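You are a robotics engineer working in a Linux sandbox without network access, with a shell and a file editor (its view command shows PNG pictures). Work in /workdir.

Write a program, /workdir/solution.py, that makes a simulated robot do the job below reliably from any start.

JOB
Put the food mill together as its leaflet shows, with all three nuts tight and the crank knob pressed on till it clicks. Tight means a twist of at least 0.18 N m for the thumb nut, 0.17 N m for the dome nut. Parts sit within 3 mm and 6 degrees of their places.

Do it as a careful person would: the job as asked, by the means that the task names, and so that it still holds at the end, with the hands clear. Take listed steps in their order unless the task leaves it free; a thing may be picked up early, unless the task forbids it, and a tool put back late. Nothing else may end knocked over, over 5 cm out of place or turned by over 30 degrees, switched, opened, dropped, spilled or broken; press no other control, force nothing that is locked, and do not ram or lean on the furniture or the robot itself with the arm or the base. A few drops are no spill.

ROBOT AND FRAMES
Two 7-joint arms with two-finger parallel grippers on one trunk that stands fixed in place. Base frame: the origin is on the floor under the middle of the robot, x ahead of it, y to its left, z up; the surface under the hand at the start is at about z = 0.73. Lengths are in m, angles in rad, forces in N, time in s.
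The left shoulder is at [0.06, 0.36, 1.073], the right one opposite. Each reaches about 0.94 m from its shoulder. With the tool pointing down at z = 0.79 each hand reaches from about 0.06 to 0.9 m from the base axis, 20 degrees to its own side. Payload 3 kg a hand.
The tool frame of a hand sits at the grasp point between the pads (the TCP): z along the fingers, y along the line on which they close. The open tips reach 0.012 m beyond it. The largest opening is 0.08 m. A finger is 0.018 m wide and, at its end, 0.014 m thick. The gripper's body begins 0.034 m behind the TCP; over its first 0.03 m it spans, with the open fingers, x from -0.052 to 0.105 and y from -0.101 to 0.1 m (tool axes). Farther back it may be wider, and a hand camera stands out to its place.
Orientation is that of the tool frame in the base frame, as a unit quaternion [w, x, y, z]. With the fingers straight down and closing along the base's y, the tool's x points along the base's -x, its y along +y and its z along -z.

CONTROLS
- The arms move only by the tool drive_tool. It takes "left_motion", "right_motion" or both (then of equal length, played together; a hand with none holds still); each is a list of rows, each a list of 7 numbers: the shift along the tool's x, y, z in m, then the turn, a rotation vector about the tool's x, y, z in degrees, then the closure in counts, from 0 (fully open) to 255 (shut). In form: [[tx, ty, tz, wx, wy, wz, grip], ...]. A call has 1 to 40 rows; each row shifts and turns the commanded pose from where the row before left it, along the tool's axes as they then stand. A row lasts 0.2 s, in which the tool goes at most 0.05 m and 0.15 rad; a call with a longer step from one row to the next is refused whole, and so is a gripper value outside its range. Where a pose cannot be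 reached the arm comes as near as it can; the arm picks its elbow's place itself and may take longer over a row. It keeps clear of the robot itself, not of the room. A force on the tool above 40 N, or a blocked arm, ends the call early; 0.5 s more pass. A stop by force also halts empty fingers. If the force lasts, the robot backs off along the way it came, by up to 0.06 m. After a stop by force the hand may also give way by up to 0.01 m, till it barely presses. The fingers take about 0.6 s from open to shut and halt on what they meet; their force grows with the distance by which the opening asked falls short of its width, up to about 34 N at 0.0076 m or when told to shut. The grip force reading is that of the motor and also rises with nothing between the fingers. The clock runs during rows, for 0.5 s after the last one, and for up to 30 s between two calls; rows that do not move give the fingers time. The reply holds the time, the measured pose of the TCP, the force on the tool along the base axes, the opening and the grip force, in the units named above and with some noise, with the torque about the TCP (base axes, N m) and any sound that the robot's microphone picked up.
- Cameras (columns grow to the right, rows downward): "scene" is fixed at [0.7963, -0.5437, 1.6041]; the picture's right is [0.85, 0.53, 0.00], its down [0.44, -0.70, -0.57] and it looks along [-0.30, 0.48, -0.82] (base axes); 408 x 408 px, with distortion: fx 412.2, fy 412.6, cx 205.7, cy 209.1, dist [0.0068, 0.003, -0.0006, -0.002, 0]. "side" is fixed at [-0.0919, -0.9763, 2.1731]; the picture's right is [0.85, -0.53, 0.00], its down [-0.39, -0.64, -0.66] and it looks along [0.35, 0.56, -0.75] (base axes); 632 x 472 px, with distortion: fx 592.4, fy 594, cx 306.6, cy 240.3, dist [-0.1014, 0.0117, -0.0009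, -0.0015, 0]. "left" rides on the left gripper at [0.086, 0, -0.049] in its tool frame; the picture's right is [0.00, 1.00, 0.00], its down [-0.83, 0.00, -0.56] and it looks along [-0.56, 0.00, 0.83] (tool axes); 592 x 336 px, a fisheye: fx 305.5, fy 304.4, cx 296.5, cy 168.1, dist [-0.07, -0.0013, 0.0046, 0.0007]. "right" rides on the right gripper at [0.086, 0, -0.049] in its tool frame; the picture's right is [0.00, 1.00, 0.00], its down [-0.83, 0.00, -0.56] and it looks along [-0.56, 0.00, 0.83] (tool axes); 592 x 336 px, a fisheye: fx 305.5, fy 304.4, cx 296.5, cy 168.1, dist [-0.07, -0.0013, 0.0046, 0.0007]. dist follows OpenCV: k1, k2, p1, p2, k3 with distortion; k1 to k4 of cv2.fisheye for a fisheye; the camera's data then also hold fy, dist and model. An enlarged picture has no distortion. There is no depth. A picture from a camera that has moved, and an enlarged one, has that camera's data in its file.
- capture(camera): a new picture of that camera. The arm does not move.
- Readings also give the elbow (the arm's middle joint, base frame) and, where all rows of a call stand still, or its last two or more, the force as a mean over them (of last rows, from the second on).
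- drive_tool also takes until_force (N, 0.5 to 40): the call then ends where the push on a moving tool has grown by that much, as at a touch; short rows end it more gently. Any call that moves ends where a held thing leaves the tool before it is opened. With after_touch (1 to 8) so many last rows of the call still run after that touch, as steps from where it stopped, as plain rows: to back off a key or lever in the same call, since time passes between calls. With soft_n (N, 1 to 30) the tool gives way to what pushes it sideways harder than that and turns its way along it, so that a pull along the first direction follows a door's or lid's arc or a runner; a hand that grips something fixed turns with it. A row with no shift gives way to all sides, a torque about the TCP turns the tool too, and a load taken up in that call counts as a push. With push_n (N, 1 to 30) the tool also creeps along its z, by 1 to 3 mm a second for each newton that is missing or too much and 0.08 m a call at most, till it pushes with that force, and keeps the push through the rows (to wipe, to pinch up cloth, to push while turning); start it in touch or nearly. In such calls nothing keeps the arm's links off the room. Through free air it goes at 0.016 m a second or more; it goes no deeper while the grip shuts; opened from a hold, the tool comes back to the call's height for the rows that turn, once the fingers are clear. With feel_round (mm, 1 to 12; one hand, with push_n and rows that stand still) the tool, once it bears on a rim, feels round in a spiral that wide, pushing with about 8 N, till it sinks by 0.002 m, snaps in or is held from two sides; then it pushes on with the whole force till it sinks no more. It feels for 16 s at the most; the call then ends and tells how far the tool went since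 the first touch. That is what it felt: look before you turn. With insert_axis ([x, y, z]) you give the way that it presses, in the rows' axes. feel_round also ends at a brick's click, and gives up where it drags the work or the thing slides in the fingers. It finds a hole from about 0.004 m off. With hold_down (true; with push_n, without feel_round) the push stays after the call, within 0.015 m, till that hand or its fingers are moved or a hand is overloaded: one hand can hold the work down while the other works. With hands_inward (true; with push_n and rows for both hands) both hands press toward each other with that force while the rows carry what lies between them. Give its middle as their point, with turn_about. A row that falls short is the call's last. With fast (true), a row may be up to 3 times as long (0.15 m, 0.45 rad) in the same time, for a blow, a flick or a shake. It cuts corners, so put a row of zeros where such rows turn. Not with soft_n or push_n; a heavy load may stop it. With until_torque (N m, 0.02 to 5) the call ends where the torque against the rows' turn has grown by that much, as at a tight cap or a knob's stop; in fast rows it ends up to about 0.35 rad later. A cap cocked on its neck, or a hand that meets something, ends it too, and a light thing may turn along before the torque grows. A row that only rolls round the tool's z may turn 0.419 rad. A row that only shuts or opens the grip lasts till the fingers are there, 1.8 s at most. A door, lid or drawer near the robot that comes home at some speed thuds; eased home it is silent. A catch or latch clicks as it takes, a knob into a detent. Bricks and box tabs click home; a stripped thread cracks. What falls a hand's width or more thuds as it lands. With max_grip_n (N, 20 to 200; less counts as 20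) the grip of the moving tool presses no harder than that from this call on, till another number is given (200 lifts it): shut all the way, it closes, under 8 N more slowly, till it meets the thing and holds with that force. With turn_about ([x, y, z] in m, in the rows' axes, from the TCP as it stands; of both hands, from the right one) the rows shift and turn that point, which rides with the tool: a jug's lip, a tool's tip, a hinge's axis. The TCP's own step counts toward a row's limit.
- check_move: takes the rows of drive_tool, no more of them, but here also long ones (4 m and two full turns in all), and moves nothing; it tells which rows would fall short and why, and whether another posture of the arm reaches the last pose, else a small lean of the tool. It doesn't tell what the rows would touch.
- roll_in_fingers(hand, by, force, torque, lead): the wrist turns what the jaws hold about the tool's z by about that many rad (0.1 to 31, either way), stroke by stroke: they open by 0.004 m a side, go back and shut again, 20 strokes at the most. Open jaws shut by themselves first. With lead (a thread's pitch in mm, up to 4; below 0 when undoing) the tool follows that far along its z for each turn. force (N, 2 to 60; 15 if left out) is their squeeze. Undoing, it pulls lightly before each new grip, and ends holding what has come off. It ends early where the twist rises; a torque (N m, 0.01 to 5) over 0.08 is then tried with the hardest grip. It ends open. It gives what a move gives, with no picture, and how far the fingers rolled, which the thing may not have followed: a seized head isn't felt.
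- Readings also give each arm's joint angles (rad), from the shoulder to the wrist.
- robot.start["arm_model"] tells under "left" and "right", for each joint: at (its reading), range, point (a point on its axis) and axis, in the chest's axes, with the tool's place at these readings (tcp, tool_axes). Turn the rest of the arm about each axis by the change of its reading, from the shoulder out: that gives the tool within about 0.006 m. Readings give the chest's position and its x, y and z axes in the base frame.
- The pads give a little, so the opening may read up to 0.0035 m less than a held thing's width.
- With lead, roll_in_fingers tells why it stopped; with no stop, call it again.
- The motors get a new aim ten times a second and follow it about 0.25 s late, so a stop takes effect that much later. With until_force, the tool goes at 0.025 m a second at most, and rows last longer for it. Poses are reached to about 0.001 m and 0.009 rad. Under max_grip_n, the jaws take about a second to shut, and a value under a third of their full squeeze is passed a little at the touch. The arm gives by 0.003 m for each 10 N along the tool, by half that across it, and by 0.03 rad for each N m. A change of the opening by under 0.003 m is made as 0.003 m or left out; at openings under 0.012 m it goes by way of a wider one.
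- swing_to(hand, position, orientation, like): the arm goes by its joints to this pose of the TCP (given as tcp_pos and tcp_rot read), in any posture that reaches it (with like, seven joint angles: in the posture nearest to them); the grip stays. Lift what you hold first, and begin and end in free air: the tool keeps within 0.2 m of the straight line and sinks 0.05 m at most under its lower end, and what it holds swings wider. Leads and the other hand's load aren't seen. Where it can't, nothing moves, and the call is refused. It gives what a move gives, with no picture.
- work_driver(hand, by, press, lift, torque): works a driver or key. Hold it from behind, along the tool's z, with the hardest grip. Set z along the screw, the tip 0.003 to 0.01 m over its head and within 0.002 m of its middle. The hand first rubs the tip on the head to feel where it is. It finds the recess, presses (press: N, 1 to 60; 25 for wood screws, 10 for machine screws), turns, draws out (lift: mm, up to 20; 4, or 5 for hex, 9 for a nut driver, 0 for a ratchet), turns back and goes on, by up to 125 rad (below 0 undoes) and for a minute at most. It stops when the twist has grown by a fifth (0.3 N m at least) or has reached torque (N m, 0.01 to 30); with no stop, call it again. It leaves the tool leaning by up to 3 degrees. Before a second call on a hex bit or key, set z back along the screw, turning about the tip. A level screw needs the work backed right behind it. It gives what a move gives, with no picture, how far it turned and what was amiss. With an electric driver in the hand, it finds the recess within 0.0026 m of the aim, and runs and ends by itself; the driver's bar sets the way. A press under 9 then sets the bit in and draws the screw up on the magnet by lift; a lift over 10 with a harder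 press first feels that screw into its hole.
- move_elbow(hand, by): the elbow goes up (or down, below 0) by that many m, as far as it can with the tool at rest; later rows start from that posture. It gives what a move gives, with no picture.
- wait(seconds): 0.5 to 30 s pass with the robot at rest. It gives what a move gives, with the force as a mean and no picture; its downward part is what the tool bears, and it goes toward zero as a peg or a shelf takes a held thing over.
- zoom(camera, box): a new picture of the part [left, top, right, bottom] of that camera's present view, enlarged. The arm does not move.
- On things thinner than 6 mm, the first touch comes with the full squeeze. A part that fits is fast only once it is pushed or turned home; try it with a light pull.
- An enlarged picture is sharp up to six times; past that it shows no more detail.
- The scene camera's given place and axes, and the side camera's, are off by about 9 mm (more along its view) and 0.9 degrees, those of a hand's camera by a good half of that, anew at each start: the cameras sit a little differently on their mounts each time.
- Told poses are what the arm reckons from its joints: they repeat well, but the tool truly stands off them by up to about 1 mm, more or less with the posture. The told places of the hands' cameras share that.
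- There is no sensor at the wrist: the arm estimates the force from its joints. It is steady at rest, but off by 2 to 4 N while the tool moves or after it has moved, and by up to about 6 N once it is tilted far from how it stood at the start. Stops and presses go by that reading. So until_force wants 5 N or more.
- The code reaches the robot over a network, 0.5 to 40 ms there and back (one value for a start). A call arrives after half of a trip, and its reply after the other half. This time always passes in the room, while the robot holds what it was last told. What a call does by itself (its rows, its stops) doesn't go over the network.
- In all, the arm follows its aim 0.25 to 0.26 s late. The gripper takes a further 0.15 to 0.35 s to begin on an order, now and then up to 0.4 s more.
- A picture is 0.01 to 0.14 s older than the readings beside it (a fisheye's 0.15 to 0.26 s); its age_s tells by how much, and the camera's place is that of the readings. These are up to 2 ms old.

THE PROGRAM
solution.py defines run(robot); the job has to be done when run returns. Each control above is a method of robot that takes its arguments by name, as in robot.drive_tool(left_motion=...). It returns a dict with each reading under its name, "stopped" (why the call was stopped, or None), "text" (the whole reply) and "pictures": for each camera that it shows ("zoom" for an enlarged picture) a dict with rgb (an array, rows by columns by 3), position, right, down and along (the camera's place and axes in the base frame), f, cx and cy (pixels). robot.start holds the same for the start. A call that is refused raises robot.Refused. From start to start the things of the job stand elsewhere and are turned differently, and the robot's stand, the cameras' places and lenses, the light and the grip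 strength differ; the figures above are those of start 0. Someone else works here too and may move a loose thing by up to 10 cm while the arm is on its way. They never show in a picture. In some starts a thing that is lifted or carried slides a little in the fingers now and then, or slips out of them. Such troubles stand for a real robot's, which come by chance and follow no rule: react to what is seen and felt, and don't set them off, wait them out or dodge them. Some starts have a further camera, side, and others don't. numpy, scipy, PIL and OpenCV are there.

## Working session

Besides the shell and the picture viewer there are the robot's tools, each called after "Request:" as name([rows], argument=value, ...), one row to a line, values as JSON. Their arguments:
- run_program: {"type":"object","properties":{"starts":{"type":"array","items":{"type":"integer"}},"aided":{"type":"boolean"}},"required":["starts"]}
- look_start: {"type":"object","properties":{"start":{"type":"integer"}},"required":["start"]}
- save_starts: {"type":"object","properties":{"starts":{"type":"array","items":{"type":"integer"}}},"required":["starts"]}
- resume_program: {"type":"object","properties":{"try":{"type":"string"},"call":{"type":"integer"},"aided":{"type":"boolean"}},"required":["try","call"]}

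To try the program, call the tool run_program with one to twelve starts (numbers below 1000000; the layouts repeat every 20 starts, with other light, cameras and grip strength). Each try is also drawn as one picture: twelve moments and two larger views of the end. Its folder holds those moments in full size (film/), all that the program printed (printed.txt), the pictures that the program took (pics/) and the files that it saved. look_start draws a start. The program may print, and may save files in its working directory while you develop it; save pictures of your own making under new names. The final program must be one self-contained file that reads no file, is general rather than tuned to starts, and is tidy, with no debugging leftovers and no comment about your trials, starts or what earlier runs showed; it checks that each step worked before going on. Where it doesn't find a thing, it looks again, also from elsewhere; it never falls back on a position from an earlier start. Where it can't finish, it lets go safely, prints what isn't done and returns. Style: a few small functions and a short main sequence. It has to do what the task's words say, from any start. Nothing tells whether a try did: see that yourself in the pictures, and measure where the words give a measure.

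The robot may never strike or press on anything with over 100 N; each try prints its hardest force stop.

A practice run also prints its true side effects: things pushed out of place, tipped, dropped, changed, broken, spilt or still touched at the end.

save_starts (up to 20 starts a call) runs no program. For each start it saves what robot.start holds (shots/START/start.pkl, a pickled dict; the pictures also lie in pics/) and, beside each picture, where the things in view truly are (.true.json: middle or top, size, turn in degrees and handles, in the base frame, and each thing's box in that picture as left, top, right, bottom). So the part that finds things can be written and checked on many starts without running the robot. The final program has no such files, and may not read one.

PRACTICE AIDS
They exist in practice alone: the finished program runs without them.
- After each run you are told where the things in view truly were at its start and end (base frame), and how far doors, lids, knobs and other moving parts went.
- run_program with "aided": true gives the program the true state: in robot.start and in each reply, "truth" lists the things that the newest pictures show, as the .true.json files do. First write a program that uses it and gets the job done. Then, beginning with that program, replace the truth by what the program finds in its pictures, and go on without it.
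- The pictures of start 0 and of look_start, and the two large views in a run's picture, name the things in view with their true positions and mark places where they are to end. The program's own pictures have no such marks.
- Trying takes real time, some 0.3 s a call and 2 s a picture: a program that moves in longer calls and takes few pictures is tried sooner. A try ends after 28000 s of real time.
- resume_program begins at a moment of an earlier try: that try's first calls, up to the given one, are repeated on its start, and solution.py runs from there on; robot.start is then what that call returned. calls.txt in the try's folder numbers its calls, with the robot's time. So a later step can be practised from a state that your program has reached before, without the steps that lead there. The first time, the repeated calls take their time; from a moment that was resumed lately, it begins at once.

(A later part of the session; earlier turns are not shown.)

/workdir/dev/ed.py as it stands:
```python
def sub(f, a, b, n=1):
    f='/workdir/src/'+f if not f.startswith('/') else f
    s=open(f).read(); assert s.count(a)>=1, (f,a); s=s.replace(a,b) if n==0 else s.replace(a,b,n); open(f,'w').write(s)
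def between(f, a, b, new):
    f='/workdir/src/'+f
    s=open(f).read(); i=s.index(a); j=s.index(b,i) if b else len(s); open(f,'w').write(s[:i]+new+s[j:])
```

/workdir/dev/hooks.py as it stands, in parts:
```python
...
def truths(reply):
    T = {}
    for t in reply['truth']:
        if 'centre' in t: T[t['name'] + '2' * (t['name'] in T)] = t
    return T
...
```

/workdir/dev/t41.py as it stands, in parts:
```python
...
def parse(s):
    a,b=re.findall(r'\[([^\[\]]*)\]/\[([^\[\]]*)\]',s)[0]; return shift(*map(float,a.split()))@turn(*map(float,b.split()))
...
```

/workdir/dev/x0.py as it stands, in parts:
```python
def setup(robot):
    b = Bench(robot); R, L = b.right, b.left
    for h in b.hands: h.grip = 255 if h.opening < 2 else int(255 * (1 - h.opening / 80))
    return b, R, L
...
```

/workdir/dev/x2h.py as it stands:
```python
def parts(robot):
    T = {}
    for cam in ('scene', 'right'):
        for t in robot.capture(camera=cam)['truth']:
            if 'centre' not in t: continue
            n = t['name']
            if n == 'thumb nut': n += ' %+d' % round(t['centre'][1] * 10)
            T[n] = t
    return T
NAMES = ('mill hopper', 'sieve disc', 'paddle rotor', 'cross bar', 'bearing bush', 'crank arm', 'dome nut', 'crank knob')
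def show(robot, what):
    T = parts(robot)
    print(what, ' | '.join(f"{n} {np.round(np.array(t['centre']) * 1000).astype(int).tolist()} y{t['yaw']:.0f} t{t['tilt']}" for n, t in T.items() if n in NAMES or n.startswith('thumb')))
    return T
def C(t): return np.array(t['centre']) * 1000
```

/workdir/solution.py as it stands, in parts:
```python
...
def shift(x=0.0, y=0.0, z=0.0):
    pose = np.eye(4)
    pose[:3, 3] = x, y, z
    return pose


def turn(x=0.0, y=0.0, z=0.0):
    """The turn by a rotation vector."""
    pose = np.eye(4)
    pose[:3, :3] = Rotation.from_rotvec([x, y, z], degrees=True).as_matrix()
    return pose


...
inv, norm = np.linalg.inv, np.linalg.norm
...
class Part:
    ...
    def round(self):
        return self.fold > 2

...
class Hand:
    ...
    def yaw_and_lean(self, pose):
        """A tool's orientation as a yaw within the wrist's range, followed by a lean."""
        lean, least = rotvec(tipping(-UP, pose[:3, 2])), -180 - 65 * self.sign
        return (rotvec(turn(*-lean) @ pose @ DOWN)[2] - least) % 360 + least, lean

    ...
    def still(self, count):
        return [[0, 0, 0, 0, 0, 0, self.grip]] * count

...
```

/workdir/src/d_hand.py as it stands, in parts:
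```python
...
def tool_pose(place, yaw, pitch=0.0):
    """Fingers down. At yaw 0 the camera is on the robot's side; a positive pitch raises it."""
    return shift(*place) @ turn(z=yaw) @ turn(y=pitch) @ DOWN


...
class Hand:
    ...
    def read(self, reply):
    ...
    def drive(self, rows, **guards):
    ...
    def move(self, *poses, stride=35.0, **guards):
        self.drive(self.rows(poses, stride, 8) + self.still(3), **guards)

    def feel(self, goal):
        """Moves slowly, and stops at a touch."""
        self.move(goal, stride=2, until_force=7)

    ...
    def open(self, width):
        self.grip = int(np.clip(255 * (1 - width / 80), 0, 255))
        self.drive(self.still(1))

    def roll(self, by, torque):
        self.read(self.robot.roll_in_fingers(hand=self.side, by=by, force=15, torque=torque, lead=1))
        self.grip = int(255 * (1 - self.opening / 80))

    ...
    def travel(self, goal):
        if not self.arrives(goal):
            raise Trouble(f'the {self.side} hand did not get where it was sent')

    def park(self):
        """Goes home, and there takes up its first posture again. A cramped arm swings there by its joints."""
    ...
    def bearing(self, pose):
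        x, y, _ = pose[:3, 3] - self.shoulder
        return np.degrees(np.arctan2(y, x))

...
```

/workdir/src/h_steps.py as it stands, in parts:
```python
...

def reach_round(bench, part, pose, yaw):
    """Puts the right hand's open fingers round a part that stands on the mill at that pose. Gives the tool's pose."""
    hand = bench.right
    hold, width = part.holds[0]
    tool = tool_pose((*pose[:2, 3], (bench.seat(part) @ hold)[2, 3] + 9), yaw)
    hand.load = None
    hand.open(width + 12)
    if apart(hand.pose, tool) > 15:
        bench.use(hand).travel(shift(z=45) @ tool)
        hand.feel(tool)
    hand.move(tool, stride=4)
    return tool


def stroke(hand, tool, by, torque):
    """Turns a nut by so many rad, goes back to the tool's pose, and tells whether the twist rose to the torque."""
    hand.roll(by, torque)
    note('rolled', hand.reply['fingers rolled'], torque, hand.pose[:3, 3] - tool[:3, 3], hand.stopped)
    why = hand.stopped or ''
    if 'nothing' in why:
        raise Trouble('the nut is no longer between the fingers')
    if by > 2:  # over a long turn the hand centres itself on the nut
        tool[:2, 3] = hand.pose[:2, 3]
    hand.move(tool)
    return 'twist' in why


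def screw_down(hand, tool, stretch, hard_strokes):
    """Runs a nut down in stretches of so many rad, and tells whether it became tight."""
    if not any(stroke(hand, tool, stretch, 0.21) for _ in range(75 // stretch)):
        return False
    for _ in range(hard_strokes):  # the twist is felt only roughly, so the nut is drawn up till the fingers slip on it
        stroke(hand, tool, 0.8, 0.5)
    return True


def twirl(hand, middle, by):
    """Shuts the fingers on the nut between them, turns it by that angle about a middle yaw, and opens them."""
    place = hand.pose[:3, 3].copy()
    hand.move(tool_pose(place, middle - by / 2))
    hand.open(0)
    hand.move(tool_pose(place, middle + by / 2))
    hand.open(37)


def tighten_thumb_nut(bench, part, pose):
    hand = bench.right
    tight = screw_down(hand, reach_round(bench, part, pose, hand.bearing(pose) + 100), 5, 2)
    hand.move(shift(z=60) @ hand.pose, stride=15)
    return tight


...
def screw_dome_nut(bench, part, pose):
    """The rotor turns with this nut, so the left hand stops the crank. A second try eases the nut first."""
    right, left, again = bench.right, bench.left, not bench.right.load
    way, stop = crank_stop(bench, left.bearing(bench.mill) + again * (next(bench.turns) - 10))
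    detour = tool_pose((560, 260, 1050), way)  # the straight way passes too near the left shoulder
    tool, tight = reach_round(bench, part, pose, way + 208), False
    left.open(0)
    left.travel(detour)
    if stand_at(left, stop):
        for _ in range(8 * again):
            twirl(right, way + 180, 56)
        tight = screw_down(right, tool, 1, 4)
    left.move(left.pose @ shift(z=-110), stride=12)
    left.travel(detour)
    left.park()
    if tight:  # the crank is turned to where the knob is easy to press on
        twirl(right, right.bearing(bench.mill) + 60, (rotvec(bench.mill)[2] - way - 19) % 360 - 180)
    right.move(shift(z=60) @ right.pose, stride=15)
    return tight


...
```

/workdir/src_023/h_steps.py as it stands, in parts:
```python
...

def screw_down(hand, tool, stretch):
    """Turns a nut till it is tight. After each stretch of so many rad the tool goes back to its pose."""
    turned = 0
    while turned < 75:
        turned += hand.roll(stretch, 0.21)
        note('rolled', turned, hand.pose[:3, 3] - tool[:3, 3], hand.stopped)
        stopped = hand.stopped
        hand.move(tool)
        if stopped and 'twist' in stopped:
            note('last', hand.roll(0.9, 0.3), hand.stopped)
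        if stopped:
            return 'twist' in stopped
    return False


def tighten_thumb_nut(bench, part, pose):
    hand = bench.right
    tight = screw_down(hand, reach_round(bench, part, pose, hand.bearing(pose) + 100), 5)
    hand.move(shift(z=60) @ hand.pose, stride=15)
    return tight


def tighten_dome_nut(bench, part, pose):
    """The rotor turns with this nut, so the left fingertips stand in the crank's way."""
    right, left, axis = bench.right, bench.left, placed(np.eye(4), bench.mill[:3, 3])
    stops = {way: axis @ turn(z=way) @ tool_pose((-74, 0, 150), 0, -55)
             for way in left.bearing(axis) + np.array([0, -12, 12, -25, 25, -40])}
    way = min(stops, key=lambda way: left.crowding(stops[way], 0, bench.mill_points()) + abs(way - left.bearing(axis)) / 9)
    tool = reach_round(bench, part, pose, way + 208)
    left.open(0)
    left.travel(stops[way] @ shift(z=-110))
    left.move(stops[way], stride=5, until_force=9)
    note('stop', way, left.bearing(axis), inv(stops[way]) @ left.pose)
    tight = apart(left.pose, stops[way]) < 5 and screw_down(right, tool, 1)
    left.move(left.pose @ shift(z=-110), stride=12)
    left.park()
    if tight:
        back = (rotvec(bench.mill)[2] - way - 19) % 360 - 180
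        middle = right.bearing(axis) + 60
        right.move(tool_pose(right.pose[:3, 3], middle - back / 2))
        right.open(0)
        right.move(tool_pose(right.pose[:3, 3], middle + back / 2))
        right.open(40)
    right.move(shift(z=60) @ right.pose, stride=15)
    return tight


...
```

Request:
resume_program(try="055_start107", call=469, aided=true)

```text
start 107: the program ran to its end; ended at 1811 s after 13 calls; force stops 0; side effects: none; picture: runs/060_start107/film.png
truly, at the start (base frame, m): mill hopper middle [0.468, -0.178, 0.799], turned -90.0 degrees; sieve disc middle [0.575, 0.175, 0.757], turned 90.0 degrees; paddle rotor middle [0.575, 0.025, 0.797], turned -90.0 degrees; cross bar middle [0.475, 0.1, 0.751], turned -90.0 degrees; bearing bush middle [0.41, -0.01, 0.747], turned 90.0 degrees; crank arm middle [0.408, 0.24, 0.757], turned -54.0 degrees; thumb nut middle [0.339, 0.214, 0.747], turned 80.0 degrees; thumb nut middle [0.367, 0.139, 0.747], turned 81.0 degrees; dome nut middle [0.318, 0.001, 0.748], turned -152.0 degrees; crank knob middle [0.41, 0.055, 0.761], turned 90.0 degrees; shaker beaker middle [0.53, 0.32, 0.796], turned -90.0 degrees; sealing ring middle [0.427, 0.325, 0.75], turned 90.0 degrees; mill parts board middle [0.48, 0.1, 0.744], turned -90.0 degrees; shaker lid middle [0.427, 0.418, 0.766], turned 90.0 degrees; gravy shaker leaflet middle [0.844, 0.32, 0.863], turned -90.0 degrees; drying board middle [0.387, 0.37, 0.739], turned -90.0 degrees
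truly, at the end (base frame, m): mill hopper middle [0.467, -0.178, 0.799], turned -90.0 degrees; sieve disc middle [0.502, -0.179, 0.787], turned 75.0 degrees; paddle rotor middle [0.502, -0.179, 0.835], turned 54.0 degrees; cross bar middle [0.503, -0.178, 0.856], turned -90.0 degrees; bearing bush middle [0.502, -0.178, 0.86], turned -54.0 degrees; crank arm middle [0.472, -0.162, 0.883], turned 150.0 degrees; thumb nut middle [0.503, -0.078, 0.866], turned 42.0 degrees; thumb nut middle [0.502, -0.278, 0.866], turned 19.0 degrees; dome nut middle [0.502, -0.179, 0.887], turned -143.0 degrees; crank knob middle [0.41, 0.055, 0.761], turned 90.0 degrees; mill parts board middle [0.48, 0.1, 0.744], turned -90.0 degrees; food mill leaflet middle [0.805, -0.126, 0.863], turned -95.0 degrees; wooden tray middle [0.46, -0.455, 0.747], turned -90.0 degrees; tea towel middle [0.438, -0.479, 0.759], its own corners [[0.588, -0.433, 0.737], [0.45, -0.457, 0.737], [0.318, -0.553, 0.748], [0.409, -0.492, 0.788]], 19% lying open
start (175.0, 6.0, array([-3.3,  1.2, -6.1]), -90.0)
0 0.297 2 the twist at the wrist rose to the torque asked for None (164.0, 6.0, array([-3.3,  1.2, -6.1]), -90.0) [-0.6 -1.6 -0.2]
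1 0.209 2 the twist at the wrist rose to the torque asked for None (163.0, 6.0, array([-3.3,  1.2, -6.1]), -90.0) [-1.2 -1.4 -0.1]
2 0.209 2 the twist at the wrist rose to the torque asked for None (163.0, 6.0, array([-3.3,  0.2, -6.1]), -90.0) [-0.6 -1.5 -0.6]
3 0.209 2 the twist at the wrist rose to the torque asked for None (163.0, 6.0, array([-2.3,  0.2, -6.1]), -90.0) [-0.4 -1.8 -0.6]
 -0.2]
left_opening: 0.0
left_grip_force: 25.5
left_joint angles: [2.306, 1.517, -1.333, 2.238, 2.613, 0.833, -1.297]
left_elbow: [-0.093, 0.071, 1.0711]
right_tcp_pos: [0.5039, -0.181, 0.8925]
right_tcp_rot: [-0.001, 0.919, -0.393, -0.002]
right_force: [0.1, 0.0, -1.2]
right_mean force: [0.06, -0.19, -1.27]
right_ft_torque: [-0.25, 0.31, -0.03]
right_opening: 0.0378
right_grip_force: 0.1
right_joint angles: [-1.515, -0.316, 1.937, 2.447, 0.508, 0.644, -2.314]
right_elbow: [0.13, -0.2301, 1.364]
chest position: [0.0001, -0.0001, 1.0729]
chest axes: [[1.0, 0.0, 0.0], [0.0, 1.0, 0.0], [0.0, 0.0, 1.0]]
fingers rolled: 0.209
strokes: 2
stopped: the twist at the wrist rose to the torque asked for
```

```bash
cd /workdir && cp dev/final_055.py solution.py; cut -c1-260 runs/060_start107/printed.txt | head -6
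```

```text
start (175.0, 6.0, array([-3.3,  1.2, -6.1]), -90.0)
0 0.297 2 the twist at the wrist rose to the torque asked for None (164.0, 6.0, array([-3.3,  1.2, -6.1]), -90.0) [-0.6 -1.6 -0.2]
1 0.209 2 the twist at the wrist rose to the torque asked for None (163.0, 6.0, array([-3.3,  1.2, -6.1]), -90.0) [-1.2 -1.4 -0.1]
2 0.209 2 the twist at the wrist rose to the torque asked for None (163.0, 6.0, array([-3.3,  0.2, -6.1]), -90.0) [-0.6 -1.5 -0.6]
3 0.209 2 the twist at the wrist rose to the torque asked for None (163.0, 6.0, array([-2.3,  0.2, -6.1]), -90.0) [-0.4 -1.8 -0.6]
 -0.2]
```

```bash
cd /workdir && python3 - <<'P'
import sys; sys.path.insert(0,'dev')
from ed import *
sub('d_hand.py','def roll(self, by, torque):','def roll(self, by, force, torque):')
sub('d_hand.py','force=15, torque=torque','force=force, torque=torque')
sub('h_steps.py','def stroke(hand, tool, by, torque):','def stroke(hand, tool, by, force, torque):')
sub('h_steps.py','hand.roll(by, torque)','hand.roll(by, force, torque)')
between('h_steps.py','def screw_down(','def twirl(','''def screw_down(hand, tool, stretch):
    """Runs a nut down in stretches of so many rad, draws it up with the hardest grip, and tells whether it is tight."""
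    if not any(stroke(hand, tool, stretch, 15, 0.21) for _ in range(75 // stretch)):
        return False
    stops = 0
    for torque in TIGHT:
        stops += stroke(hand, tool, 1, 60, torque)
        if stops == 2:
            return True
    return False


''')
sub('h_steps.py','def reach_round(','''# The twist is felt only roughly, so a nut has to stand twice well over what is asked; less if the fingers slip first.
TIGHT = 0.35, 0.35, 0.35, 0.3, 0.3, 0.26, 0.26


def reach_round(''')
sub('h_steps.py','+ 100), 5, 2)','+ 100), 5)')
sub('h_steps.py','screw_down(right, tool, 1, 4)','screw_down(right, tool, 1)')
P
sed -n 1,50p src/h_steps.py
cat > dev/x7.py <<'E'
def run(robot):
    b, R, L = setup(robot)
    L.posture = [0.361, -0.166, 0.087, 2.131, 0.016, 1.175, 0.442]
    tool = R.pose.copy()
    def rel():
        T = truths(robot.capture(camera='right')); y = lambda n: T[n]['yaw'] if n in T else np.nan
        return (y('dome nut') - y('paddle rotor')) % 360, (y('crank arm') - y('paddle rotor') + 45) % 90 - 45
    print('start', rel())
    for k in range(2): print(stroke(R, tool, 1, 60, 0.35), R.reply['time_s'], rel())
    L.move(L.pose @ shift(z=-110), stride=12); L.travel(tool_pose((560, 260, 1050), -50)); L.park()
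    R.open(0); out = []
    for k in range(24):
        R.drive([[0, 0, 0, 0, 0, 4.37, 255]]); out.append(rel())
    print('dither', np.nanmean(out, 0), [o[1] for o in out])
    R.drive([[0, 0, 0, 0, 0, -4, 255]] * 20); R.open(37); R.move(shift(z=90) @ R.pose)
    T = parts(robot)
    for p in [C(T[n]) for n in T if n.startswith('thumb')]:
        def st():
            for t in robot.capture(camera='right')['truth']:
                if t['name'] == 'mill hopper': h = t
                if t['name'] == 'thumb nut' and norm(C(t) - p) < 40: n = t['yaw']
            return (n - h['yaw']) % 360, h['yaw'], C(h)
        tool = tool_pose((*p[:2], 877), R.bearing(shift(*p)) + 100)
        R.travel(shift(z=45) @ tool); R.feel(tool); R.move(tool); print('thumb', st())
        for k in range(4): print(' ', stroke(R, tool, 1, 60, 0.35), st(), R.reply.get('heard'))
        R.move(shift(z=70) @ R.pose)
E
cat src/*.py dev/hooks.py dev/x0.py dev/x2h.py dev/x7.py > solution.py && python3 -c "import ast;ast.parse(open('solution.py').read())"
```

```text
# ---------------------------------------------------------------- fastening

# The twist is felt only roughly, so a nut has to stand twice well over what is asked; less if the fingers slip first.
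TIGHT = 0.35, 0.35, 0.35, 0.3, 0.3, 0.26, 0.26


def reach_round(bench, part, pose, yaw):
    """Puts the right hand's open fingers round a part that stands on the mill at that pose. Gives the tool's pose."""
    hand = bench.right
    hold, width = part.holds[0]
    tool = tool_pose((*pose[:2, 3], (bench.seat(part) @ hold)[2, 3] + 9), yaw)
    hand.load = None
    hand.open(width + 12)
    if apart(hand.pose, tool) > 15:
        bench.use(hand).travel(shift(z=45) @ tool)
        hand.feel(tool)
    hand.move(tool, stride=4)
    return tool


def stroke(hand, tool, by, force, torque):
    """Turns a nut by so many rad, goes back to the tool's pose, and tells whether the twist rose to the torque."""
    hand.roll(by, force, torque)
    note('rolled', hand.reply['fingers rolled'], torque, hand.pose[:3, 3] - tool[:3, 3], hand.stopped)
    why = hand.stopped or ''
    if 'nothing' in why:
        raise Trouble('the nut is no longer between the fingers')
    if by > 2:  # over a long turn the hand centres itself on the nut
        tool[:2, 3] = hand.pose[:2, 3]
    hand.move(tool)
    return 'twist' in why


def screw_down(hand, tool, stretch):
    """Runs a nut down in stretches of so many rad, draws it up with the hardest grip, and tells whether it is tight."""
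    if not any(stroke(hand, tool, stretch, 15, 0.21) for _ in range(75 // stretch)):
        return False
    stops = 0
    for torque in TIGHT:
        stops += stroke(hand, tool, 1, 60, torque)
        if stops == 2:
            return True
    return False


def twirl(hand, middle, by):
    """Shuts the fingers on the nut between them, turns it by that angle about a middle yaw, and opens them."""
    place = hand.pose[:3, 3].copy()
    hand.move(tool_pose(place, middle - by / 2))
    hand.open(0)
```

Request:
resume_program(try="055_start107", call=469, aided=true)

```text
start 107: the program ran to its end; ended at 1967 s after 99 calls; force stops 0; side effects: none; picture: runs/061_start107/film.png
truly, at the start (base frame, m): mill hopper middle [0.468, -0.178, 0.799], turned -90.0 degrees; sieve disc middle [0.575, 0.175, 0.757], turned 90.0 degrees; paddle rotor middle [0.575, 0.025, 0.797], turned -90.0 degrees; cross bar middle [0.475, 0.1, 0.751], turned -90.0 degrees; bearing bush middle [0.41, -0.01, 0.747], turned 90.0 degrees; crank arm middle [0.408, 0.24, 0.757], turned -54.0 degrees; thumb nut middle [0.339, 0.214, 0.747], turned 80.0 degrees; thumb nut middle [0.367, 0.139, 0.747], turned 81.0 degrees; dome nut middle [0.318, 0.001, 0.748], turned -152.0 degrees; crank knob middle [0.41, 0.055, 0.761], turned 90.0 degrees; shaker beaker middle [0.53, 0.32, 0.796], turned -90.0 degrees; sealing ring middle [0.427, 0.325, 0.75], turned 90.0 degrees; mill parts board middle [0.48, 0.1, 0.744], turned -90.0 degrees; shaker lid middle [0.427, 0.418, 0.766], turned 90.0 degrees; gravy shaker leaflet middle [0.844, 0.32, 0.863], turned -90.0 degrees; drying board middle [0.387, 0.37, 0.739], turned -90.0 degrees
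truly, at the end (base frame, m): mill hopper middle [0.465, -0.179, 0.799], turned -91.0 degrees; sieve disc middle [0.501, -0.18, 0.787], turned 74.0 degrees; paddle rotor middle [0.501, -0.178, 0.835], turned 30.0 degrees; cross bar middle [0.502, -0.178, 0.856], turned -91.0 degrees; bearing bush middle [0.501, -0.178, 0.86], turned -39.0 degrees; crank arm middle [0.481, -0.15, 0.882], turned 125.0 degrees; thumb nut middle [0.502, -0.079, 0.866], turned 25.0 degrees; thumb nut middle [0.5, -0.279, 0.866], turned 14.0 degrees; dome nut middle [0.5, -0.177, 0.887], turned -173.0 degrees; crank knob middle [0.41, 0.055, 0.761], turned 90.0 degrees; wooden tray middle [0.46, -0.455, 0.747], turned -90.0 degrees; tea towel middle [0.438, -0.479, 0.759], its own corners [[0.588, -0.433, 0.737], [0.45, -0.457, 0.737], [0.318, -0.553, 0.748], [0.409, -0.492, 0.788]], 19% lying open; goat cheese round middle [0.317, 0.623, 0.748], turned 90.0 degrees; food mill leaflet middle [0.805, -0.126, 0.863], turned -95.0 degrees; goat cheese round middle [0.317, 0.689, 0.748], turned 90.0 degrees; lamb patty middle [0.417, 0.657, 0.747], turned 90.0 degrees
start (175.0, 6.0)
True 1765.1 (167.0, 6.0)
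False 1783.2 (157.0, 6.0)
dither [156.83   5.83] [5.0, 6.0, 5.0, 5.0, 6.0, 6.0, 6.0, 6.0, 6.0, 6.0, 6.0, 5.0, 6.0, 6.0, 6.0, 6.0, 6.0, 6.0, 6.0, 6.0, 6.0, 6.0, 6.0, 6.0]
thumb (132.0, -90.0, array([ 467., -178.,  799.]))
  True (123.0, -91.0, array([ 467., -178.,  799.])) None
  True (119.0, -90.0, array([ 467., -178.,  799.])) None
  True (116.0, -90.0, array([ 466., -178.,  799.])) None
  True (115.0, -90.0, array([ 466., -178.,  799.])) None
thumb (109.0, -90.0, array([ 466., -178.,  799.]))
  True (114.0, -90.0, array([ 466., -178.,  799.])) None
  True (107.0, -91.0, array([ 466., -178.,  799.])) None
  True (104.0, -90.0, array([ 466., -178.,  799.])) None
  True (105.0, -91.0, array([ 465., -179.,  799.])) None
```

```bash
cd /workdir && cp dev/final_055.py solution.py; cat runs/061_start107/log.txt | cut -c1-150
```

```text
[1764] rolled 0.04 0.35 [-0.3 -1.  -0.3] the twist at the wrist rose to the torque asked for
[1780] rolled 0.99 0.35 [-3.8 -1.  -0.3] None
[1798] parked left [0.047, -0.749, -0.689, 2.519, -0.473, 1.276, -0.349]
[1847] rolled 0.35 0.35 [ 0.5  0.1 -0.1] the twist at the wrist rose to the torque asked for
[1863] rolled 0.51 0.35 [-0.1  0.5 -0.2] the twist at the wrist rose to the torque asked for
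[1878] rolled 0.02 0.35 [-0.6  0.7  0. ] the twist at the wrist rose to the torque asked for
[1892] rolled 0.02 0.35 [-0.1 -0.8  0.2] the twist at the wrist rose to the torque asked for
[1918] rolled 0.26 0.35 [-0.6  0.2  0.2] the twist at the wrist rose to the torque asked for
[1934] rolled 0.28 0.35 [-1.  -0.3  0.1] the twist at the wrist rose to the torque asked for
[1949] rolled 0.35 0.35 [-0.9 -0.2 -0.1] the twist at the wrist rose to the torque asked for
[1964] rolled 0.02 0.35 [-1.1 -0.2 -0.2] the twist at the wrist rose to the torque asked for
```

```bash
cd /workdir && cat > dev/x8.py <<'E'
def draw(hand, tool, torque):
    hand.grip = 255
    hand.drive(hand.still(1) + [[0, 0, 0, 0, 0, 2, 255]] * 30, until_torque=torque)
    s, op, y, tz = hand.stopped, hand.opening, hand.yaw_and_lean(tool)[0] - hand.yaw_and_lean(hand.pose)[0], hand.reply['right_ft_torque'][2]
    hand.open(37); hand.move(tool)
    return (s or 'none')[:150], op, round(y), tz
def run(robot):
    b, R, L = setup(robot)
    L.posture = [0.361, -0.166, 0.087, 2.131, 0.016, 1.175, 0.442]
    tool = R.pose.copy()
    def rel():
        T = truths(robot.capture(camera='right')); y = lambda n: T[n]['yaw'] if n in T else np.nan
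        return (y('dome nut') - y('paddle rotor')) % 360, (y('crank arm') - y('paddle rotor') + 45) % 90 - 45, C(T['dome nut'])
    print('start', rel())
    for k in range(3): print(draw(R, tool, 0.33), rel())
    L.move(L.pose @ shift(z=-110), stride=12); L.travel(tool_pose((560, 260, 1050), -50)); L.park()
    R.open(0); out = []
    for k in range(20):
        R.drive([[0, 0, 0, 0, 0, 4.37, 255]]); out.append(rel()[:2])
    print('dither', np.nanmean(out, 0))
    R.drive([[0, 0, 0, 0, 0, -4, 255]] * 20); R.open(37); R.move(shift(z=90) @ R.pose)
    T = parts(robot)
    p = min((C(T[n]) for n in T if n.startswith('thumb')), key=lambda p: p[1])
    def st():
        for t in robot.capture(camera='right')['truth']:
            if t['name'] == 'mill hopper': h = t
            if t['name'] == 'thumb nut' and norm(C(t) - p) < 40: n = t['yaw']
        return (n - h['yaw']) % 360, h['yaw']
    tool = tool_pose((*p[:2], 877), 110)
    R.travel(shift(z=45) @ tool); R.feel(tool)
    for k in range(9):
        tool = tool_pose((*p[:2], 877), 120 - 7 * k); R.move(tool); a = st()
        d1 = draw(R, tool, 0.33); s1 = st(); d2 = draw(R, tool, 0.33); s2 = st()
        print(k, a, '|', d1[0][:12], d1[1:], s1, '|', d2[0][:12], d2[1:], s2)
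        R.move(tool_pose((*p[:2], 877), 60)); R.open(0)
        for _ in range(12):
            if st()[0] > 113: break
            R.drive([[0, 0, 0, 0, 0, -3, 255]] * 2)
        R.open(37)
E
cat src/*.py dev/hooks.py dev/x0.py dev/x2h.py dev/x8.py > solution.py && python3 -c "import ast;ast.parse(open('solution.py').read())"
```

```text
(no output)
```

Request:
resume_program(try="055_start107", call=469, aided=true)

```text
start 107: the program ran to its end; ended at 1978 s after 221 calls; force stops 0; side effects: none; picture: runs/062_start107/film.png
truly, at the start (base frame, m): mill hopper middle [0.468, -0.178, 0.799], turned -90.0 degrees; sieve disc middle [0.575, 0.175, 0.757], turned 90.0 degrees; paddle rotor middle [0.575, 0.025, 0.797], turned -90.0 degrees; cross bar middle [0.475, 0.1, 0.751], turned -90.0 degrees; bearing bush middle [0.41, -0.01, 0.747], turned 90.0 degrees; crank arm middle [0.408, 0.24, 0.757], turned -54.0 degrees; thumb nut middle [0.339, 0.214, 0.747], turned 80.0 degrees; thumb nut middle [0.367, 0.139, 0.747], turned 81.0 degrees; dome nut middle [0.318, 0.001, 0.748], turned -152.0 degrees; crank knob middle [0.41, 0.055, 0.761], turned 90.0 degrees; shaker beaker middle [0.53, 0.32, 0.796], turned -90.0 degrees; sealing ring middle [0.427, 0.325, 0.75], turned 90.0 degrees; mill parts board middle [0.48, 0.1, 0.744], turned -90.0 degrees; shaker lid middle [0.427, 0.418, 0.766], turned 90.0 degrees; gravy shaker leaflet middle [0.844, 0.32, 0.863], turned -90.0 degrees; drying board middle [0.387, 0.37, 0.739], turned -90.0 degrees
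truly, at the end (base frame, m): mill hopper middle [0.466, -0.182, 0.799], turned -91.0 degrees; sieve disc middle [0.5, -0.183, 0.787], turned 74.0 degrees; paddle rotor middle [0.501, -0.183, 0.835], turned 39.0 degrees; cross bar middle [0.502, -0.182, 0.856], turned -91.0 degrees; bearing bush middle [0.501, -0.183, 0.86], turned -52.0 degrees; crank arm middle [0.477, -0.159, 0.883], turned 135.0 degrees; thumb nut middle [0.502, -0.083, 0.866], turned 42.0 degrees; thumb nut middle [0.5, -0.283, 0.866], turned 29.0 degrees; dome nut middle [0.501, -0.183, 0.887], turned -154.0 degrees; crank knob middle [0.41, 0.055, 0.761], turned 90.0 degrees; wooden tray middle [0.46, -0.455, 0.747], turned -90.0 degrees; tea towel middle [0.438, -0.479, 0.759], its own corners [[0.588, -0.433, 0.737], [0.45, -0.457, 0.737], [0.318, -0.553, 0.748], [0.409, -0.492, 0.788]], 19% lying open; food mill leaflet middle [0.805, -0.126, 0.863], turned -95.0 degrees; goat cheese round middle [0.317, 0.623, 0.748], turned 90.0 degrees; goat cheese round middle [0.317, 0.689, 0.748], turned 90.0 degrees; lamb patty middle [0.417, 0.657, 0.747], turned 90.0 degrees
start (175.0, 6.0, array([ 501., -178.,  887.]))
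('stopped in row 9 (right hand): the torque grew by the amount asked; the commanded pose is now the measured one', 23.2, 15, 0.05) (168.0, 6.0, array([ 501., -178.,  887.]))
('stopped in row 6 (right hand): the torque grew by the amount asked; the commanded pose is now the measured one', 23.2, 9, 0.05) (168.0, 6.0, array([ 501., -178.,  887.]))
('stopped in row 12 (right hand): the torque grew by the amount asked; the commanded pose is now the measured one', 23.2, 19, 0.0) (167.0, 6.0, array([ 501., -178.,  887.]))
dither [167.1   5.9]
0 (109.0, -90.0) | stopped in r (24.299999999999997, 1, -0.18) (107.0, -90.0) | stopped in r (24.299999999999997, 1, 0.03) (105.0, -90.0)
1 (116.0, -90.0) | stopped in r (24.2, 14, -0.25) (117.0, -90.0) | stopped in r (24.2, 16, -0.17) (115.0, -90.0)
2 (115.0, -90.0) | stopped in r (24.2, 11, -0.11) (113.0, -90.0) | stopped in r (24.2, 11, -0.24) (113.0, -90.0)
3 (119.0, -90.0) | stopped in r (24.2, 3, 0.06) (115.0, -90.0) | stopped in r (24.2, 20, -0.05) (100.0, -91.0)
4 (119.0, -91.0) | stopped in r (24.6, 6, -0.08) (113.0, -90.0) | stopped in r (24.2, 5, -0.14) (107.0, -91.0)
5 (119.0, -91.0) | stopped in r (25.0, 9, -0.19) (113.0, -91.0) | stopped in r (24.6, 1, -0.06) (111.0, -91.0)
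6 (117.0, -91.0) | stopped in r (25.0, 3, -0.01) (117.0, -90.0) | stopped in r (24.2, 15, -0.2) (117.0, -91.0)
7 (117.0, -91.0) | stopped in r (24.2, 9, -0.19) (117.0, -91.0) | stopped in r (24.2, 8, -0.1) (117.0, -91.0)
8 (117.0, -91.0) | stopped in r (24.2, 11, -0.13) (109.0, -91.0) | stopped in r (24.0, 12, -0.17) (108.0, -91.0)
```

```bash
cd /workdir && cp dev/final_055.py solution.py; cat runs/062_start107/printed.txt | cut -c1-260
```

```text
start (175.0, 6.0, array([ 501., -178.,  887.]))
('stopped in row 9 (right hand): the torque grew by the amount asked; the commanded pose is now the measured one', 23.2, 15, 0.05) (168.0, 6.0, array([ 501., -178.,  887.]))
('stopped in row 6 (right hand): the torque grew by the amount asked; the commanded pose is now the measured one', 23.2, 9, 0.05) (168.0, 6.0, array([ 501., -178.,  887.]))
('stopped in row 12 (right hand): the torque grew by the amount asked; the commanded pose is now the measured one', 23.2, 19, 0.0) (167.0, 6.0, array([ 501., -178.,  887.]))
dither [167.1   5.9]
0 (109.0, -90.0) | stopped in r (24.299999999999997, 1, -0.18) (107.0, -90.0) | stopped in r (24.299999999999997, 1, 0.03) (105.0, -90.0)
1 (116.0, -90.0) | stopped in r (24.2, 14, -0.25) (117.0, -90.0) | stopped in r (24.2, 16, -0.17) (115.0, -90.0)
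2 (115.0, -90.0) | stopped in r (24.2, 11, -0.11) (113.0, -90.0) | stopped in r (24.2, 11, -0.24) (113.0, -90.0)
3 (119.0, -90.0) | stopped in r (24.2, 3, 0.06) (115.0, -90.0) | stopped in r (24.2, 20, -0.05) (100.0, -91.0)
4 (119.0, -91.0) | stopped in r (24.6, 6, -0.08) (113.0, -90.0) | stopped in r (24.2, 5, -0.14) (107.0, -91.0)
5 (119.0, -91.0) | stopped in r (25.0, 9, -0.19) (113.0, -91.0) | stopped in r (24.6, 1, -0.06) (111.0, -91.0)
6 (117.0, -91.0) | stopped in r (25.0, 3, -0.01) (117.0, -90.0) | stopped in r (24.2, 15, -0.2) (117.0, -91.0)
7 (117.0, -91.0) | stopped in r (24.2, 9, -0.19) (117.0, -91.0) | stopped in r (24.2, 8, -0.1) (117.0, -91.0)
8 (117.0, -91.0) | stopped in r (24.2, 11, -0.13) (109.0, -91.0) | stopped in r (24.0, 12, -0.17) (108.0, -91.0)
```

```bash
cd /workdir && cat > dev/x9.py <<'E'
def sweep(hand, tool, squeeze):
    if squeeze:
        hand.grip = 255; hand.drive(hand.still(3), max_grip_n=squeeze)
    v = []
    for _ in range(12):
        hand.drive([[0, 0, 0, 0, 0, 4.5, hand.grip]]); v.append(hand.reply['right_ft_torque'][2])
    g = hand.reply['right_grip_force']
    hand.open(37); hand.move(tool)
    return np.array(v), g
def run(robot):
    b, R, L = setup(robot)
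    L.posture = [0.361, -0.166, 0.087, 2.131, 0.016, 1.175, 0.442]
    tool = R.pose.copy()
    def rel():
        T = truths(robot.capture(camera='right')); y = lambda n: T[n]['yaw'] if n in T else np.nan
        return (y('dome nut') - y('paddle rotor')) % 360, (y('crank arm') - y('paddle rotor') + 45) % 90 - 45, *C(T['dome nut'])[:2]
    def dither():
        start = tool @ turn(z=55); R.move(start); R.grip = 255; R.drive(R.still(3), max_grip_n=20); out = []
        for k in range(36):
            R.drive([[0, 0, 0, 0, 0, -1.39, 255]]); out.append(rel()[:2])
        R.move(start @ turn(z=-4)); R.open(37); R.move(tool)
        return np.nanmean(out, 0)
    print('start', rel(), dither())
    idle = sweep(R, tool, 0)[0]; print('idle', idle.mean(), sweep(R, tool, 0)[0].mean())
    for F in (20, 25, 200):
        for k in range(3):
            v, g = sweep(R, tool, F); print(F, g, f'mean {v.mean() - idle.mean():.2f} max {v.max() - idle.mean():.2f}', rel())
        print('  dither', dither())
    L.move(L.pose @ shift(z=-110), stride=12); L.travel(tool_pose((560, 260, 1050), -50)); L.park()
    R.move(shift(z=90) @ R.pose)
    T = parts(robot)
    p = min((C(T[n]) for n in T if n.startswith('thumb')), key=lambda p: p[1])
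    def st():
        for t in robot.capture(camera='right')['truth']:
            if t['name'] == 'mill hopper': h = t
            if t['name'] == 'thumb nut' and norm(C(t) - p) < 40: n = t['yaw']
        return (n - h['yaw']) % 360, h['yaw']
    tool = tool_pose((*p[:2], 877), 110)
    R.travel(shift(z=45) @ tool); R.feel(tool)
    for k, F in enumerate((20, 20, 25, 25, 200, 200)):
        R.move(tool_pose((*p[:2], 877), 60)); R.grip = 255; R.drive(R.still(3), max_grip_n=200)
        for _ in range(12):
            if st()[0] > 116: break
            R.drive([[0, 0, 0, 0, 0, -4, 255]] * 2)
        R.open(37)
        tool = tool_pose((*p[:2], 877), 120 - 13 * k); R.move(tool); out = [st()]
        idle = sweep(R, tool, 0)[0].mean()
        for j in range(3):
            v, g = sweep(R, tool, F); out += [f'{v.mean() - idle:.2f}', st()]
        print(F, *out)
E
cat src/*.py dev/hooks.py dev/x0.py dev/x2h.py dev/x9.py > solution.py && python3 -c "import ast;ast.parse(open('solution.py').read())"; for s in 105 116 119 109 92 94 95; do grep -E "rolled" runs/053_start$s/log.txt | grep -B1 -E " 0.50 " | awk '{printf "%s%s ", $1, $4}' ; echo; done
```

```text
[1014]0.21 [1026]0.50 [1036]0.50 -- [1313]0.21 [1324]0.50 [1334]0.50 -- [2324]0.21 [2334]0.50 [2344]0.50 [2362]0.50 [2372]0.50 
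[669]0.21 [680]0.50 [690]0.50 -- [944]0.21 [955]0.50 [964]0.50 [1016]0.21 [1024]0.50 [1034]0.50 -- [1877]0.21 [1885]0.50 [1895]0.50 [1904]0.50 [1913]0.50 
[719]0.21 [731]0.50 [741]0.50 -- [1002]0.21 [1014]0.50 [1023]0.50 -- [2142]0.21 [2151]0.50 [2161]0.50 [2170]0.50 [2180]0.50 
[689]0.21 [700]0.50 [710]0.50 -- [969]0.21 [979]0.50 [989]0.50 -- [1888]0.21 [1897]0.50 [1906]0.50 [1916]0.50 [1925]0.50 
[696]0.21 [708]0.50 [717]0.50 -- [974]0.21 [984]0.50 [994]0.50 -- [1651]0.21 [1660]0.50 [1669]0.50 [1678]0.50 [1687]0.50 
[740]0.21 [752]0.50 [761]0.50 -- [1035]0.21 [1047]0.50 [1056]0.50 -- [2006]0.21 [2016]0.50 [2025]0.50 [2035]0.50 [2044]0.50 
[682]0.21 [693]0.50 [702]0.50 -- [1094]0.21 [1105]0.50 [1114]0.50 -- [1939]0.21 [1948]0.50 [1957]0.50 [1974]0.50 [1984]0.50 
```

Request:
resume_program(try="055_start107", call=469, aided=true)

```text
start 107: the program crashed; ended at 2362 s after 805 calls; force stops 0; side effects: none; picture: runs/063_start107/film.png
truly, at the start (base frame, m): mill hopper middle [0.468, -0.178, 0.799], turned -90.0 degrees; sieve disc middle [0.575, 0.175, 0.757], turned 90.0 degrees; paddle rotor middle [0.575, 0.025, 0.797], turned -90.0 degrees; cross bar middle [0.475, 0.1, 0.751], turned -90.0 degrees; bearing bush middle [0.41, -0.01, 0.747], turned 90.0 degrees; crank arm middle [0.408, 0.24, 0.757], turned -54.0 degrees; thumb nut middle [0.339, 0.214, 0.747], turned 80.0 degrees; thumb nut middle [0.367, 0.139, 0.747], turned 81.0 degrees; dome nut middle [0.318, 0.001, 0.748], turned -152.0 degrees; crank knob middle [0.41, 0.055, 0.761], turned 90.0 degrees; shaker beaker middle [0.53, 0.32, 0.796], turned -90.0 degrees; sealing ring middle [0.427, 0.325, 0.75], turned 90.0 degrees; mill parts board middle [0.48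, 0.1, 0.744], turned -90.0 degrees; shaker lid middle [0.427, 0.418, 0.766], turned 90.0 degrees; gravy shaker leaflet middle [0.844, 0.32, 0.863], turned -90.0 degrees; drying board middle [0.387, 0.37, 0.739], turned -90.0 degrees
truly, at the end (base frame, m): mill hopper middle [0.46, -0.215, 0.799], turned -98.0 degrees; sieve disc middle [0.497, -0.22, 0.787], turned 68.0 degrees; paddle rotor middle [0.496, -0.219, 0.835], turned 51.0 degrees; cross bar middle [0.496, -0.22, 0.856], turned -98.0 degrees; bearing bush middle [0.496, -0.219, 0.86], turned -36.0 degrees; crank arm middle [0.466, -0.2, 0.882], turned 147.0 degrees; thumb nut middle [0.509, -0.121, 0.866], turned 35.0 degrees; thumb nut middle [0.482, -0.319, 0.866], turned 17.0 degrees; dome nut middle [0.495, -0.219, 0.887], turned -146.0 degrees; crank knob middle [0.41, 0.055, 0.761], turned 90.0 degrees; wooden tray middle [0.46, -0.455, 0.747], turned -90.0 degrees; tea towel middle [0.438, -0.479, 0.759], its own corners [[0.588, -0.433, 0.737], [0.45, -0.457, 0.737], [0.318, -0.553, 0.748], [0.409, -0.492, 0.788]], 19% lying open; food mill leaflet middle [0.805, -0.126, 0.863], turned -95.0 degrees; goat cheese round middle [0.317, 0.623, 0.748], turned 90.0 degrees; goat cheese round middle [0.317, 0.689, 0.748], turned 90.0 degrees; lamb patty middle [0.417, 0.657, 0.747], turned 90.0 degrees
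start (175.0, 6.0, np.float64(501.0), np.float64(-178.0)) [174.42   5.69]
idle -0.004166666666666668 -0.04833333333333334
20 21.9 mean 0.13 max 0.39 (170.0, 5.0, np.float64(501.0), np.float64(-178.0))
20 21.0 mean 0.10 max 0.31 (168.0, 6.0, np.float64(501.0), np.float64(-178.0))
20 20.2 mean 0.17 max 0.23 (165.0, 5.0, np.float64(501.0), np.float64(-178.0))
  dither [165.78   5.86]
25 20.7 mean 0.12 max 0.37 (164.0, 6.0, np.float64(501.0), np.float64(-178.0))
25 22.7 mean 0.10 max 0.31 (163.0, 5.0, np.float64(501.0), np.float64(-178.0))
25 22.9 mean 0.15 max 0.44 (163.0, 6.0, np.float64(502.0), np.float64(-178.0))
  dither [163.06   5.89]
200 36.2 mean 0.20 max 0.37 (163.0, 6.0, np.float64(502.0), np.float64(-179.0))
200 35.8 mean 0.17 max 0.45 (163.0, 6.0, np.float64(502.0), np.float64(-178.0))
200 36.1 mean 0.26 max 0.47 (163.0, 6.0, np.float64(502.0), np.float64(-178.0))
  dither [162.86   5.83]
20 (117.0, -90.0) 0.11 (107.0, -90.0) 0.13 (106.0, -90.0) 0.18 (105.0, -90.0)
20 (121.0, -90.0) 0.15 (106.0, -90.0) 0.05 (107.0, -91.0) 0.22 (106.0, -91.0)
25 (121.0, -90.0) 0.14 (107.0, -91.0) 0.07 (105.0, -91.0) 0.05 (105.0, -92.0)
25 (120.0, -91.0) 0.07 (114.0, -96.0) 0.06 (114.0, -94.0) 0.12 (114.0, -94.0)
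Traceback (most recent call last):
  File "solution.py", line 1621, in run
    tool = tool_pose((*p[:2], 877), 120 - 13 * k); R.move(tool); out = [st()]
                                                                        ~~^^
  File "solution.py", line 1612, in st
    return (n - h['yaw']) % 360, h['yaw']
            ^
UnboundLocalError: cannot access local variable 'n' where it is not associated with a value
```

```bash
cd /workdir && cp dev/final_055.py solution.py; cat runs/063_start107/printed.txt | cut -c1-200
```

```text
start (175.0, 6.0, np.float64(501.0), np.float64(-178.0)) [174.42   5.69]
idle -0.004166666666666668 -0.04833333333333334
20 21.9 mean 0.13 max 0.39 (170.0, 5.0, np.float64(501.0), np.float64(-178.0))
20 21.0 mean 0.10 max 0.31 (168.0, 6.0, np.float64(501.0), np.float64(-178.0))
20 20.2 mean 0.17 max 0.23 (165.0, 5.0, np.float64(501.0), np.float64(-178.0))
  dither [165.78   5.86]
25 20.7 mean 0.12 max 0.37 (164.0, 6.0, np.float64(501.0), np.float64(-178.0))
25 22.7 mean 0.10 max 0.31 (163.0, 5.0, np.float64(501.0), np.float64(-178.0))
25 22.9 mean 0.15 max 0.44 (163.0, 6.0, np.float64(502.0), np.float64(-178.0))
  dither [163.06   5.89]
200 36.2 mean 0.20 max 0.37 (163.0, 6.0, np.float64(502.0), np.float64(-179.0))
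200 35.8 mean 0.17 max 0.45 (163.0, 6.0, np.float64(502.0), np.float64(-178.0))
200 36.1 mean 0.26 max 0.47 (163.0, 6.0, np.float64(502.0), np.float64(-178.0))
  dither [162.86   5.83]
20 (117.0, -90.0) 0.11 (107.0, -90.0) 0.13 (106.0, -90.0) 0.18 (105.0, -90.0)
20 (121.0, -90.0) 0.15 (106.0, -90.0) 0.05 (107.0, -91.0) 0.22 (106.0, -91.0)
25 (121.0, -90.0) 0.14 (107.0, -91.0) 0.07 (105.0, -91.0) 0.05 (105.0, -92.0)
25 (120.0, -91.0) 0.07 (114.0, -96.0) 0.06 (114.0, -94.0) 0.12 (114.0, -94.0)
Traceback (most recent call last):
  File "solution.py", line 1621, in run
    tool = tool_pose((*p[:2], 877), 120 - 13 * k); R.move(tool); out = [st()]
                                                                        ~~^^
  File "solution.py", line 1612, in st
    return (n - h['yaw']) % 360, h['yaw']
            ^
UnboundLocalError: cannot access local variable 'n' where it is not associated with a value
```

```bash
cd /workdir && md5sum solution.py dev/final_055.py && wc -l solution.py && ls src dev | head -100 && cat final.sh build.sh
```

```text
369085a01139c991af35ba5bae03c1c6  solution.py
369085a01139c991af35ba5bae03c1c6  dev/final_055.py
1472 solution.py
dev:
P0.npy
ba.pkl
ba.py
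ba2.py
ba3.py
ba4.py
ba5.py
ba_tcp.pkl
base.py
common.py
det.py
det2.py
dims.py
dots.py
e1.py
e10.py
e11.py
e12.py
e2.py
e3.py
e4.py
e5.py
e6.py
e7.py
e8.py
e9.py
ed.py
final_055.py
fing.pkl
fing.py
fing2.py
grid.py
hooks.py
lg.sh
lib.py
m1.py
m2.py
m3.py
m4.py
m5.py
mode_drop.py
mode_odd.py
mode_probe.py
mont.py
old_f_work.py
pl.py
s1.py
s2.py
sh.py
state2.pkl
state2.py
sv.py
t1.py
t10.py
t11.py
t12.py
t13.py
t14.py
t15.py
t16.py
t17.py
t18.py
t19.py
t2.py
t20.py
t3.py
t30.py
t31.py
t32.py
t33.py
t34.py
t35.py
t4.py
t40.py
t41.py
t42.py
t43.py
t44.py
t45.py
t5.py
t6.py
t60.out
t60.py
t61.py
t62.py
t63.py
t64.py
t65.py
t7.py
t8.py
t9.py
x0.py
x1.py
x2.py
x2h.py
x3.py
x4.py
x5.py
x6.py
#!/bin/bash
cd /workdir && cat src/*.py | grep -vE "^\s*(if .*: )?(note|dump)\(" > solution.py
python - <<'P'
s=open('/workdir/solution.py').read().rstrip()+'\n'; open('/workdir/solution.py','w').write(s)
import ast; ast.parse(s)
for i,l in enumerate(s.split('\n'),1):
    if len(l)>120: print(i,len(l),l.strip()[:70])
P
python -m pyflakes solution.py 2>&1 | head; grep -nE "note\(|dump\(|\.reply" solution.py; wc -l solution.py
#!/bin/bash
cd /workdir && cat src/*.py dev/hooks.py > solution.py && python -m pyflakes solution.py 2>/dev/null; python -c "
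import ast;ast.parse(open('/workdir/solution.py').read())"
```

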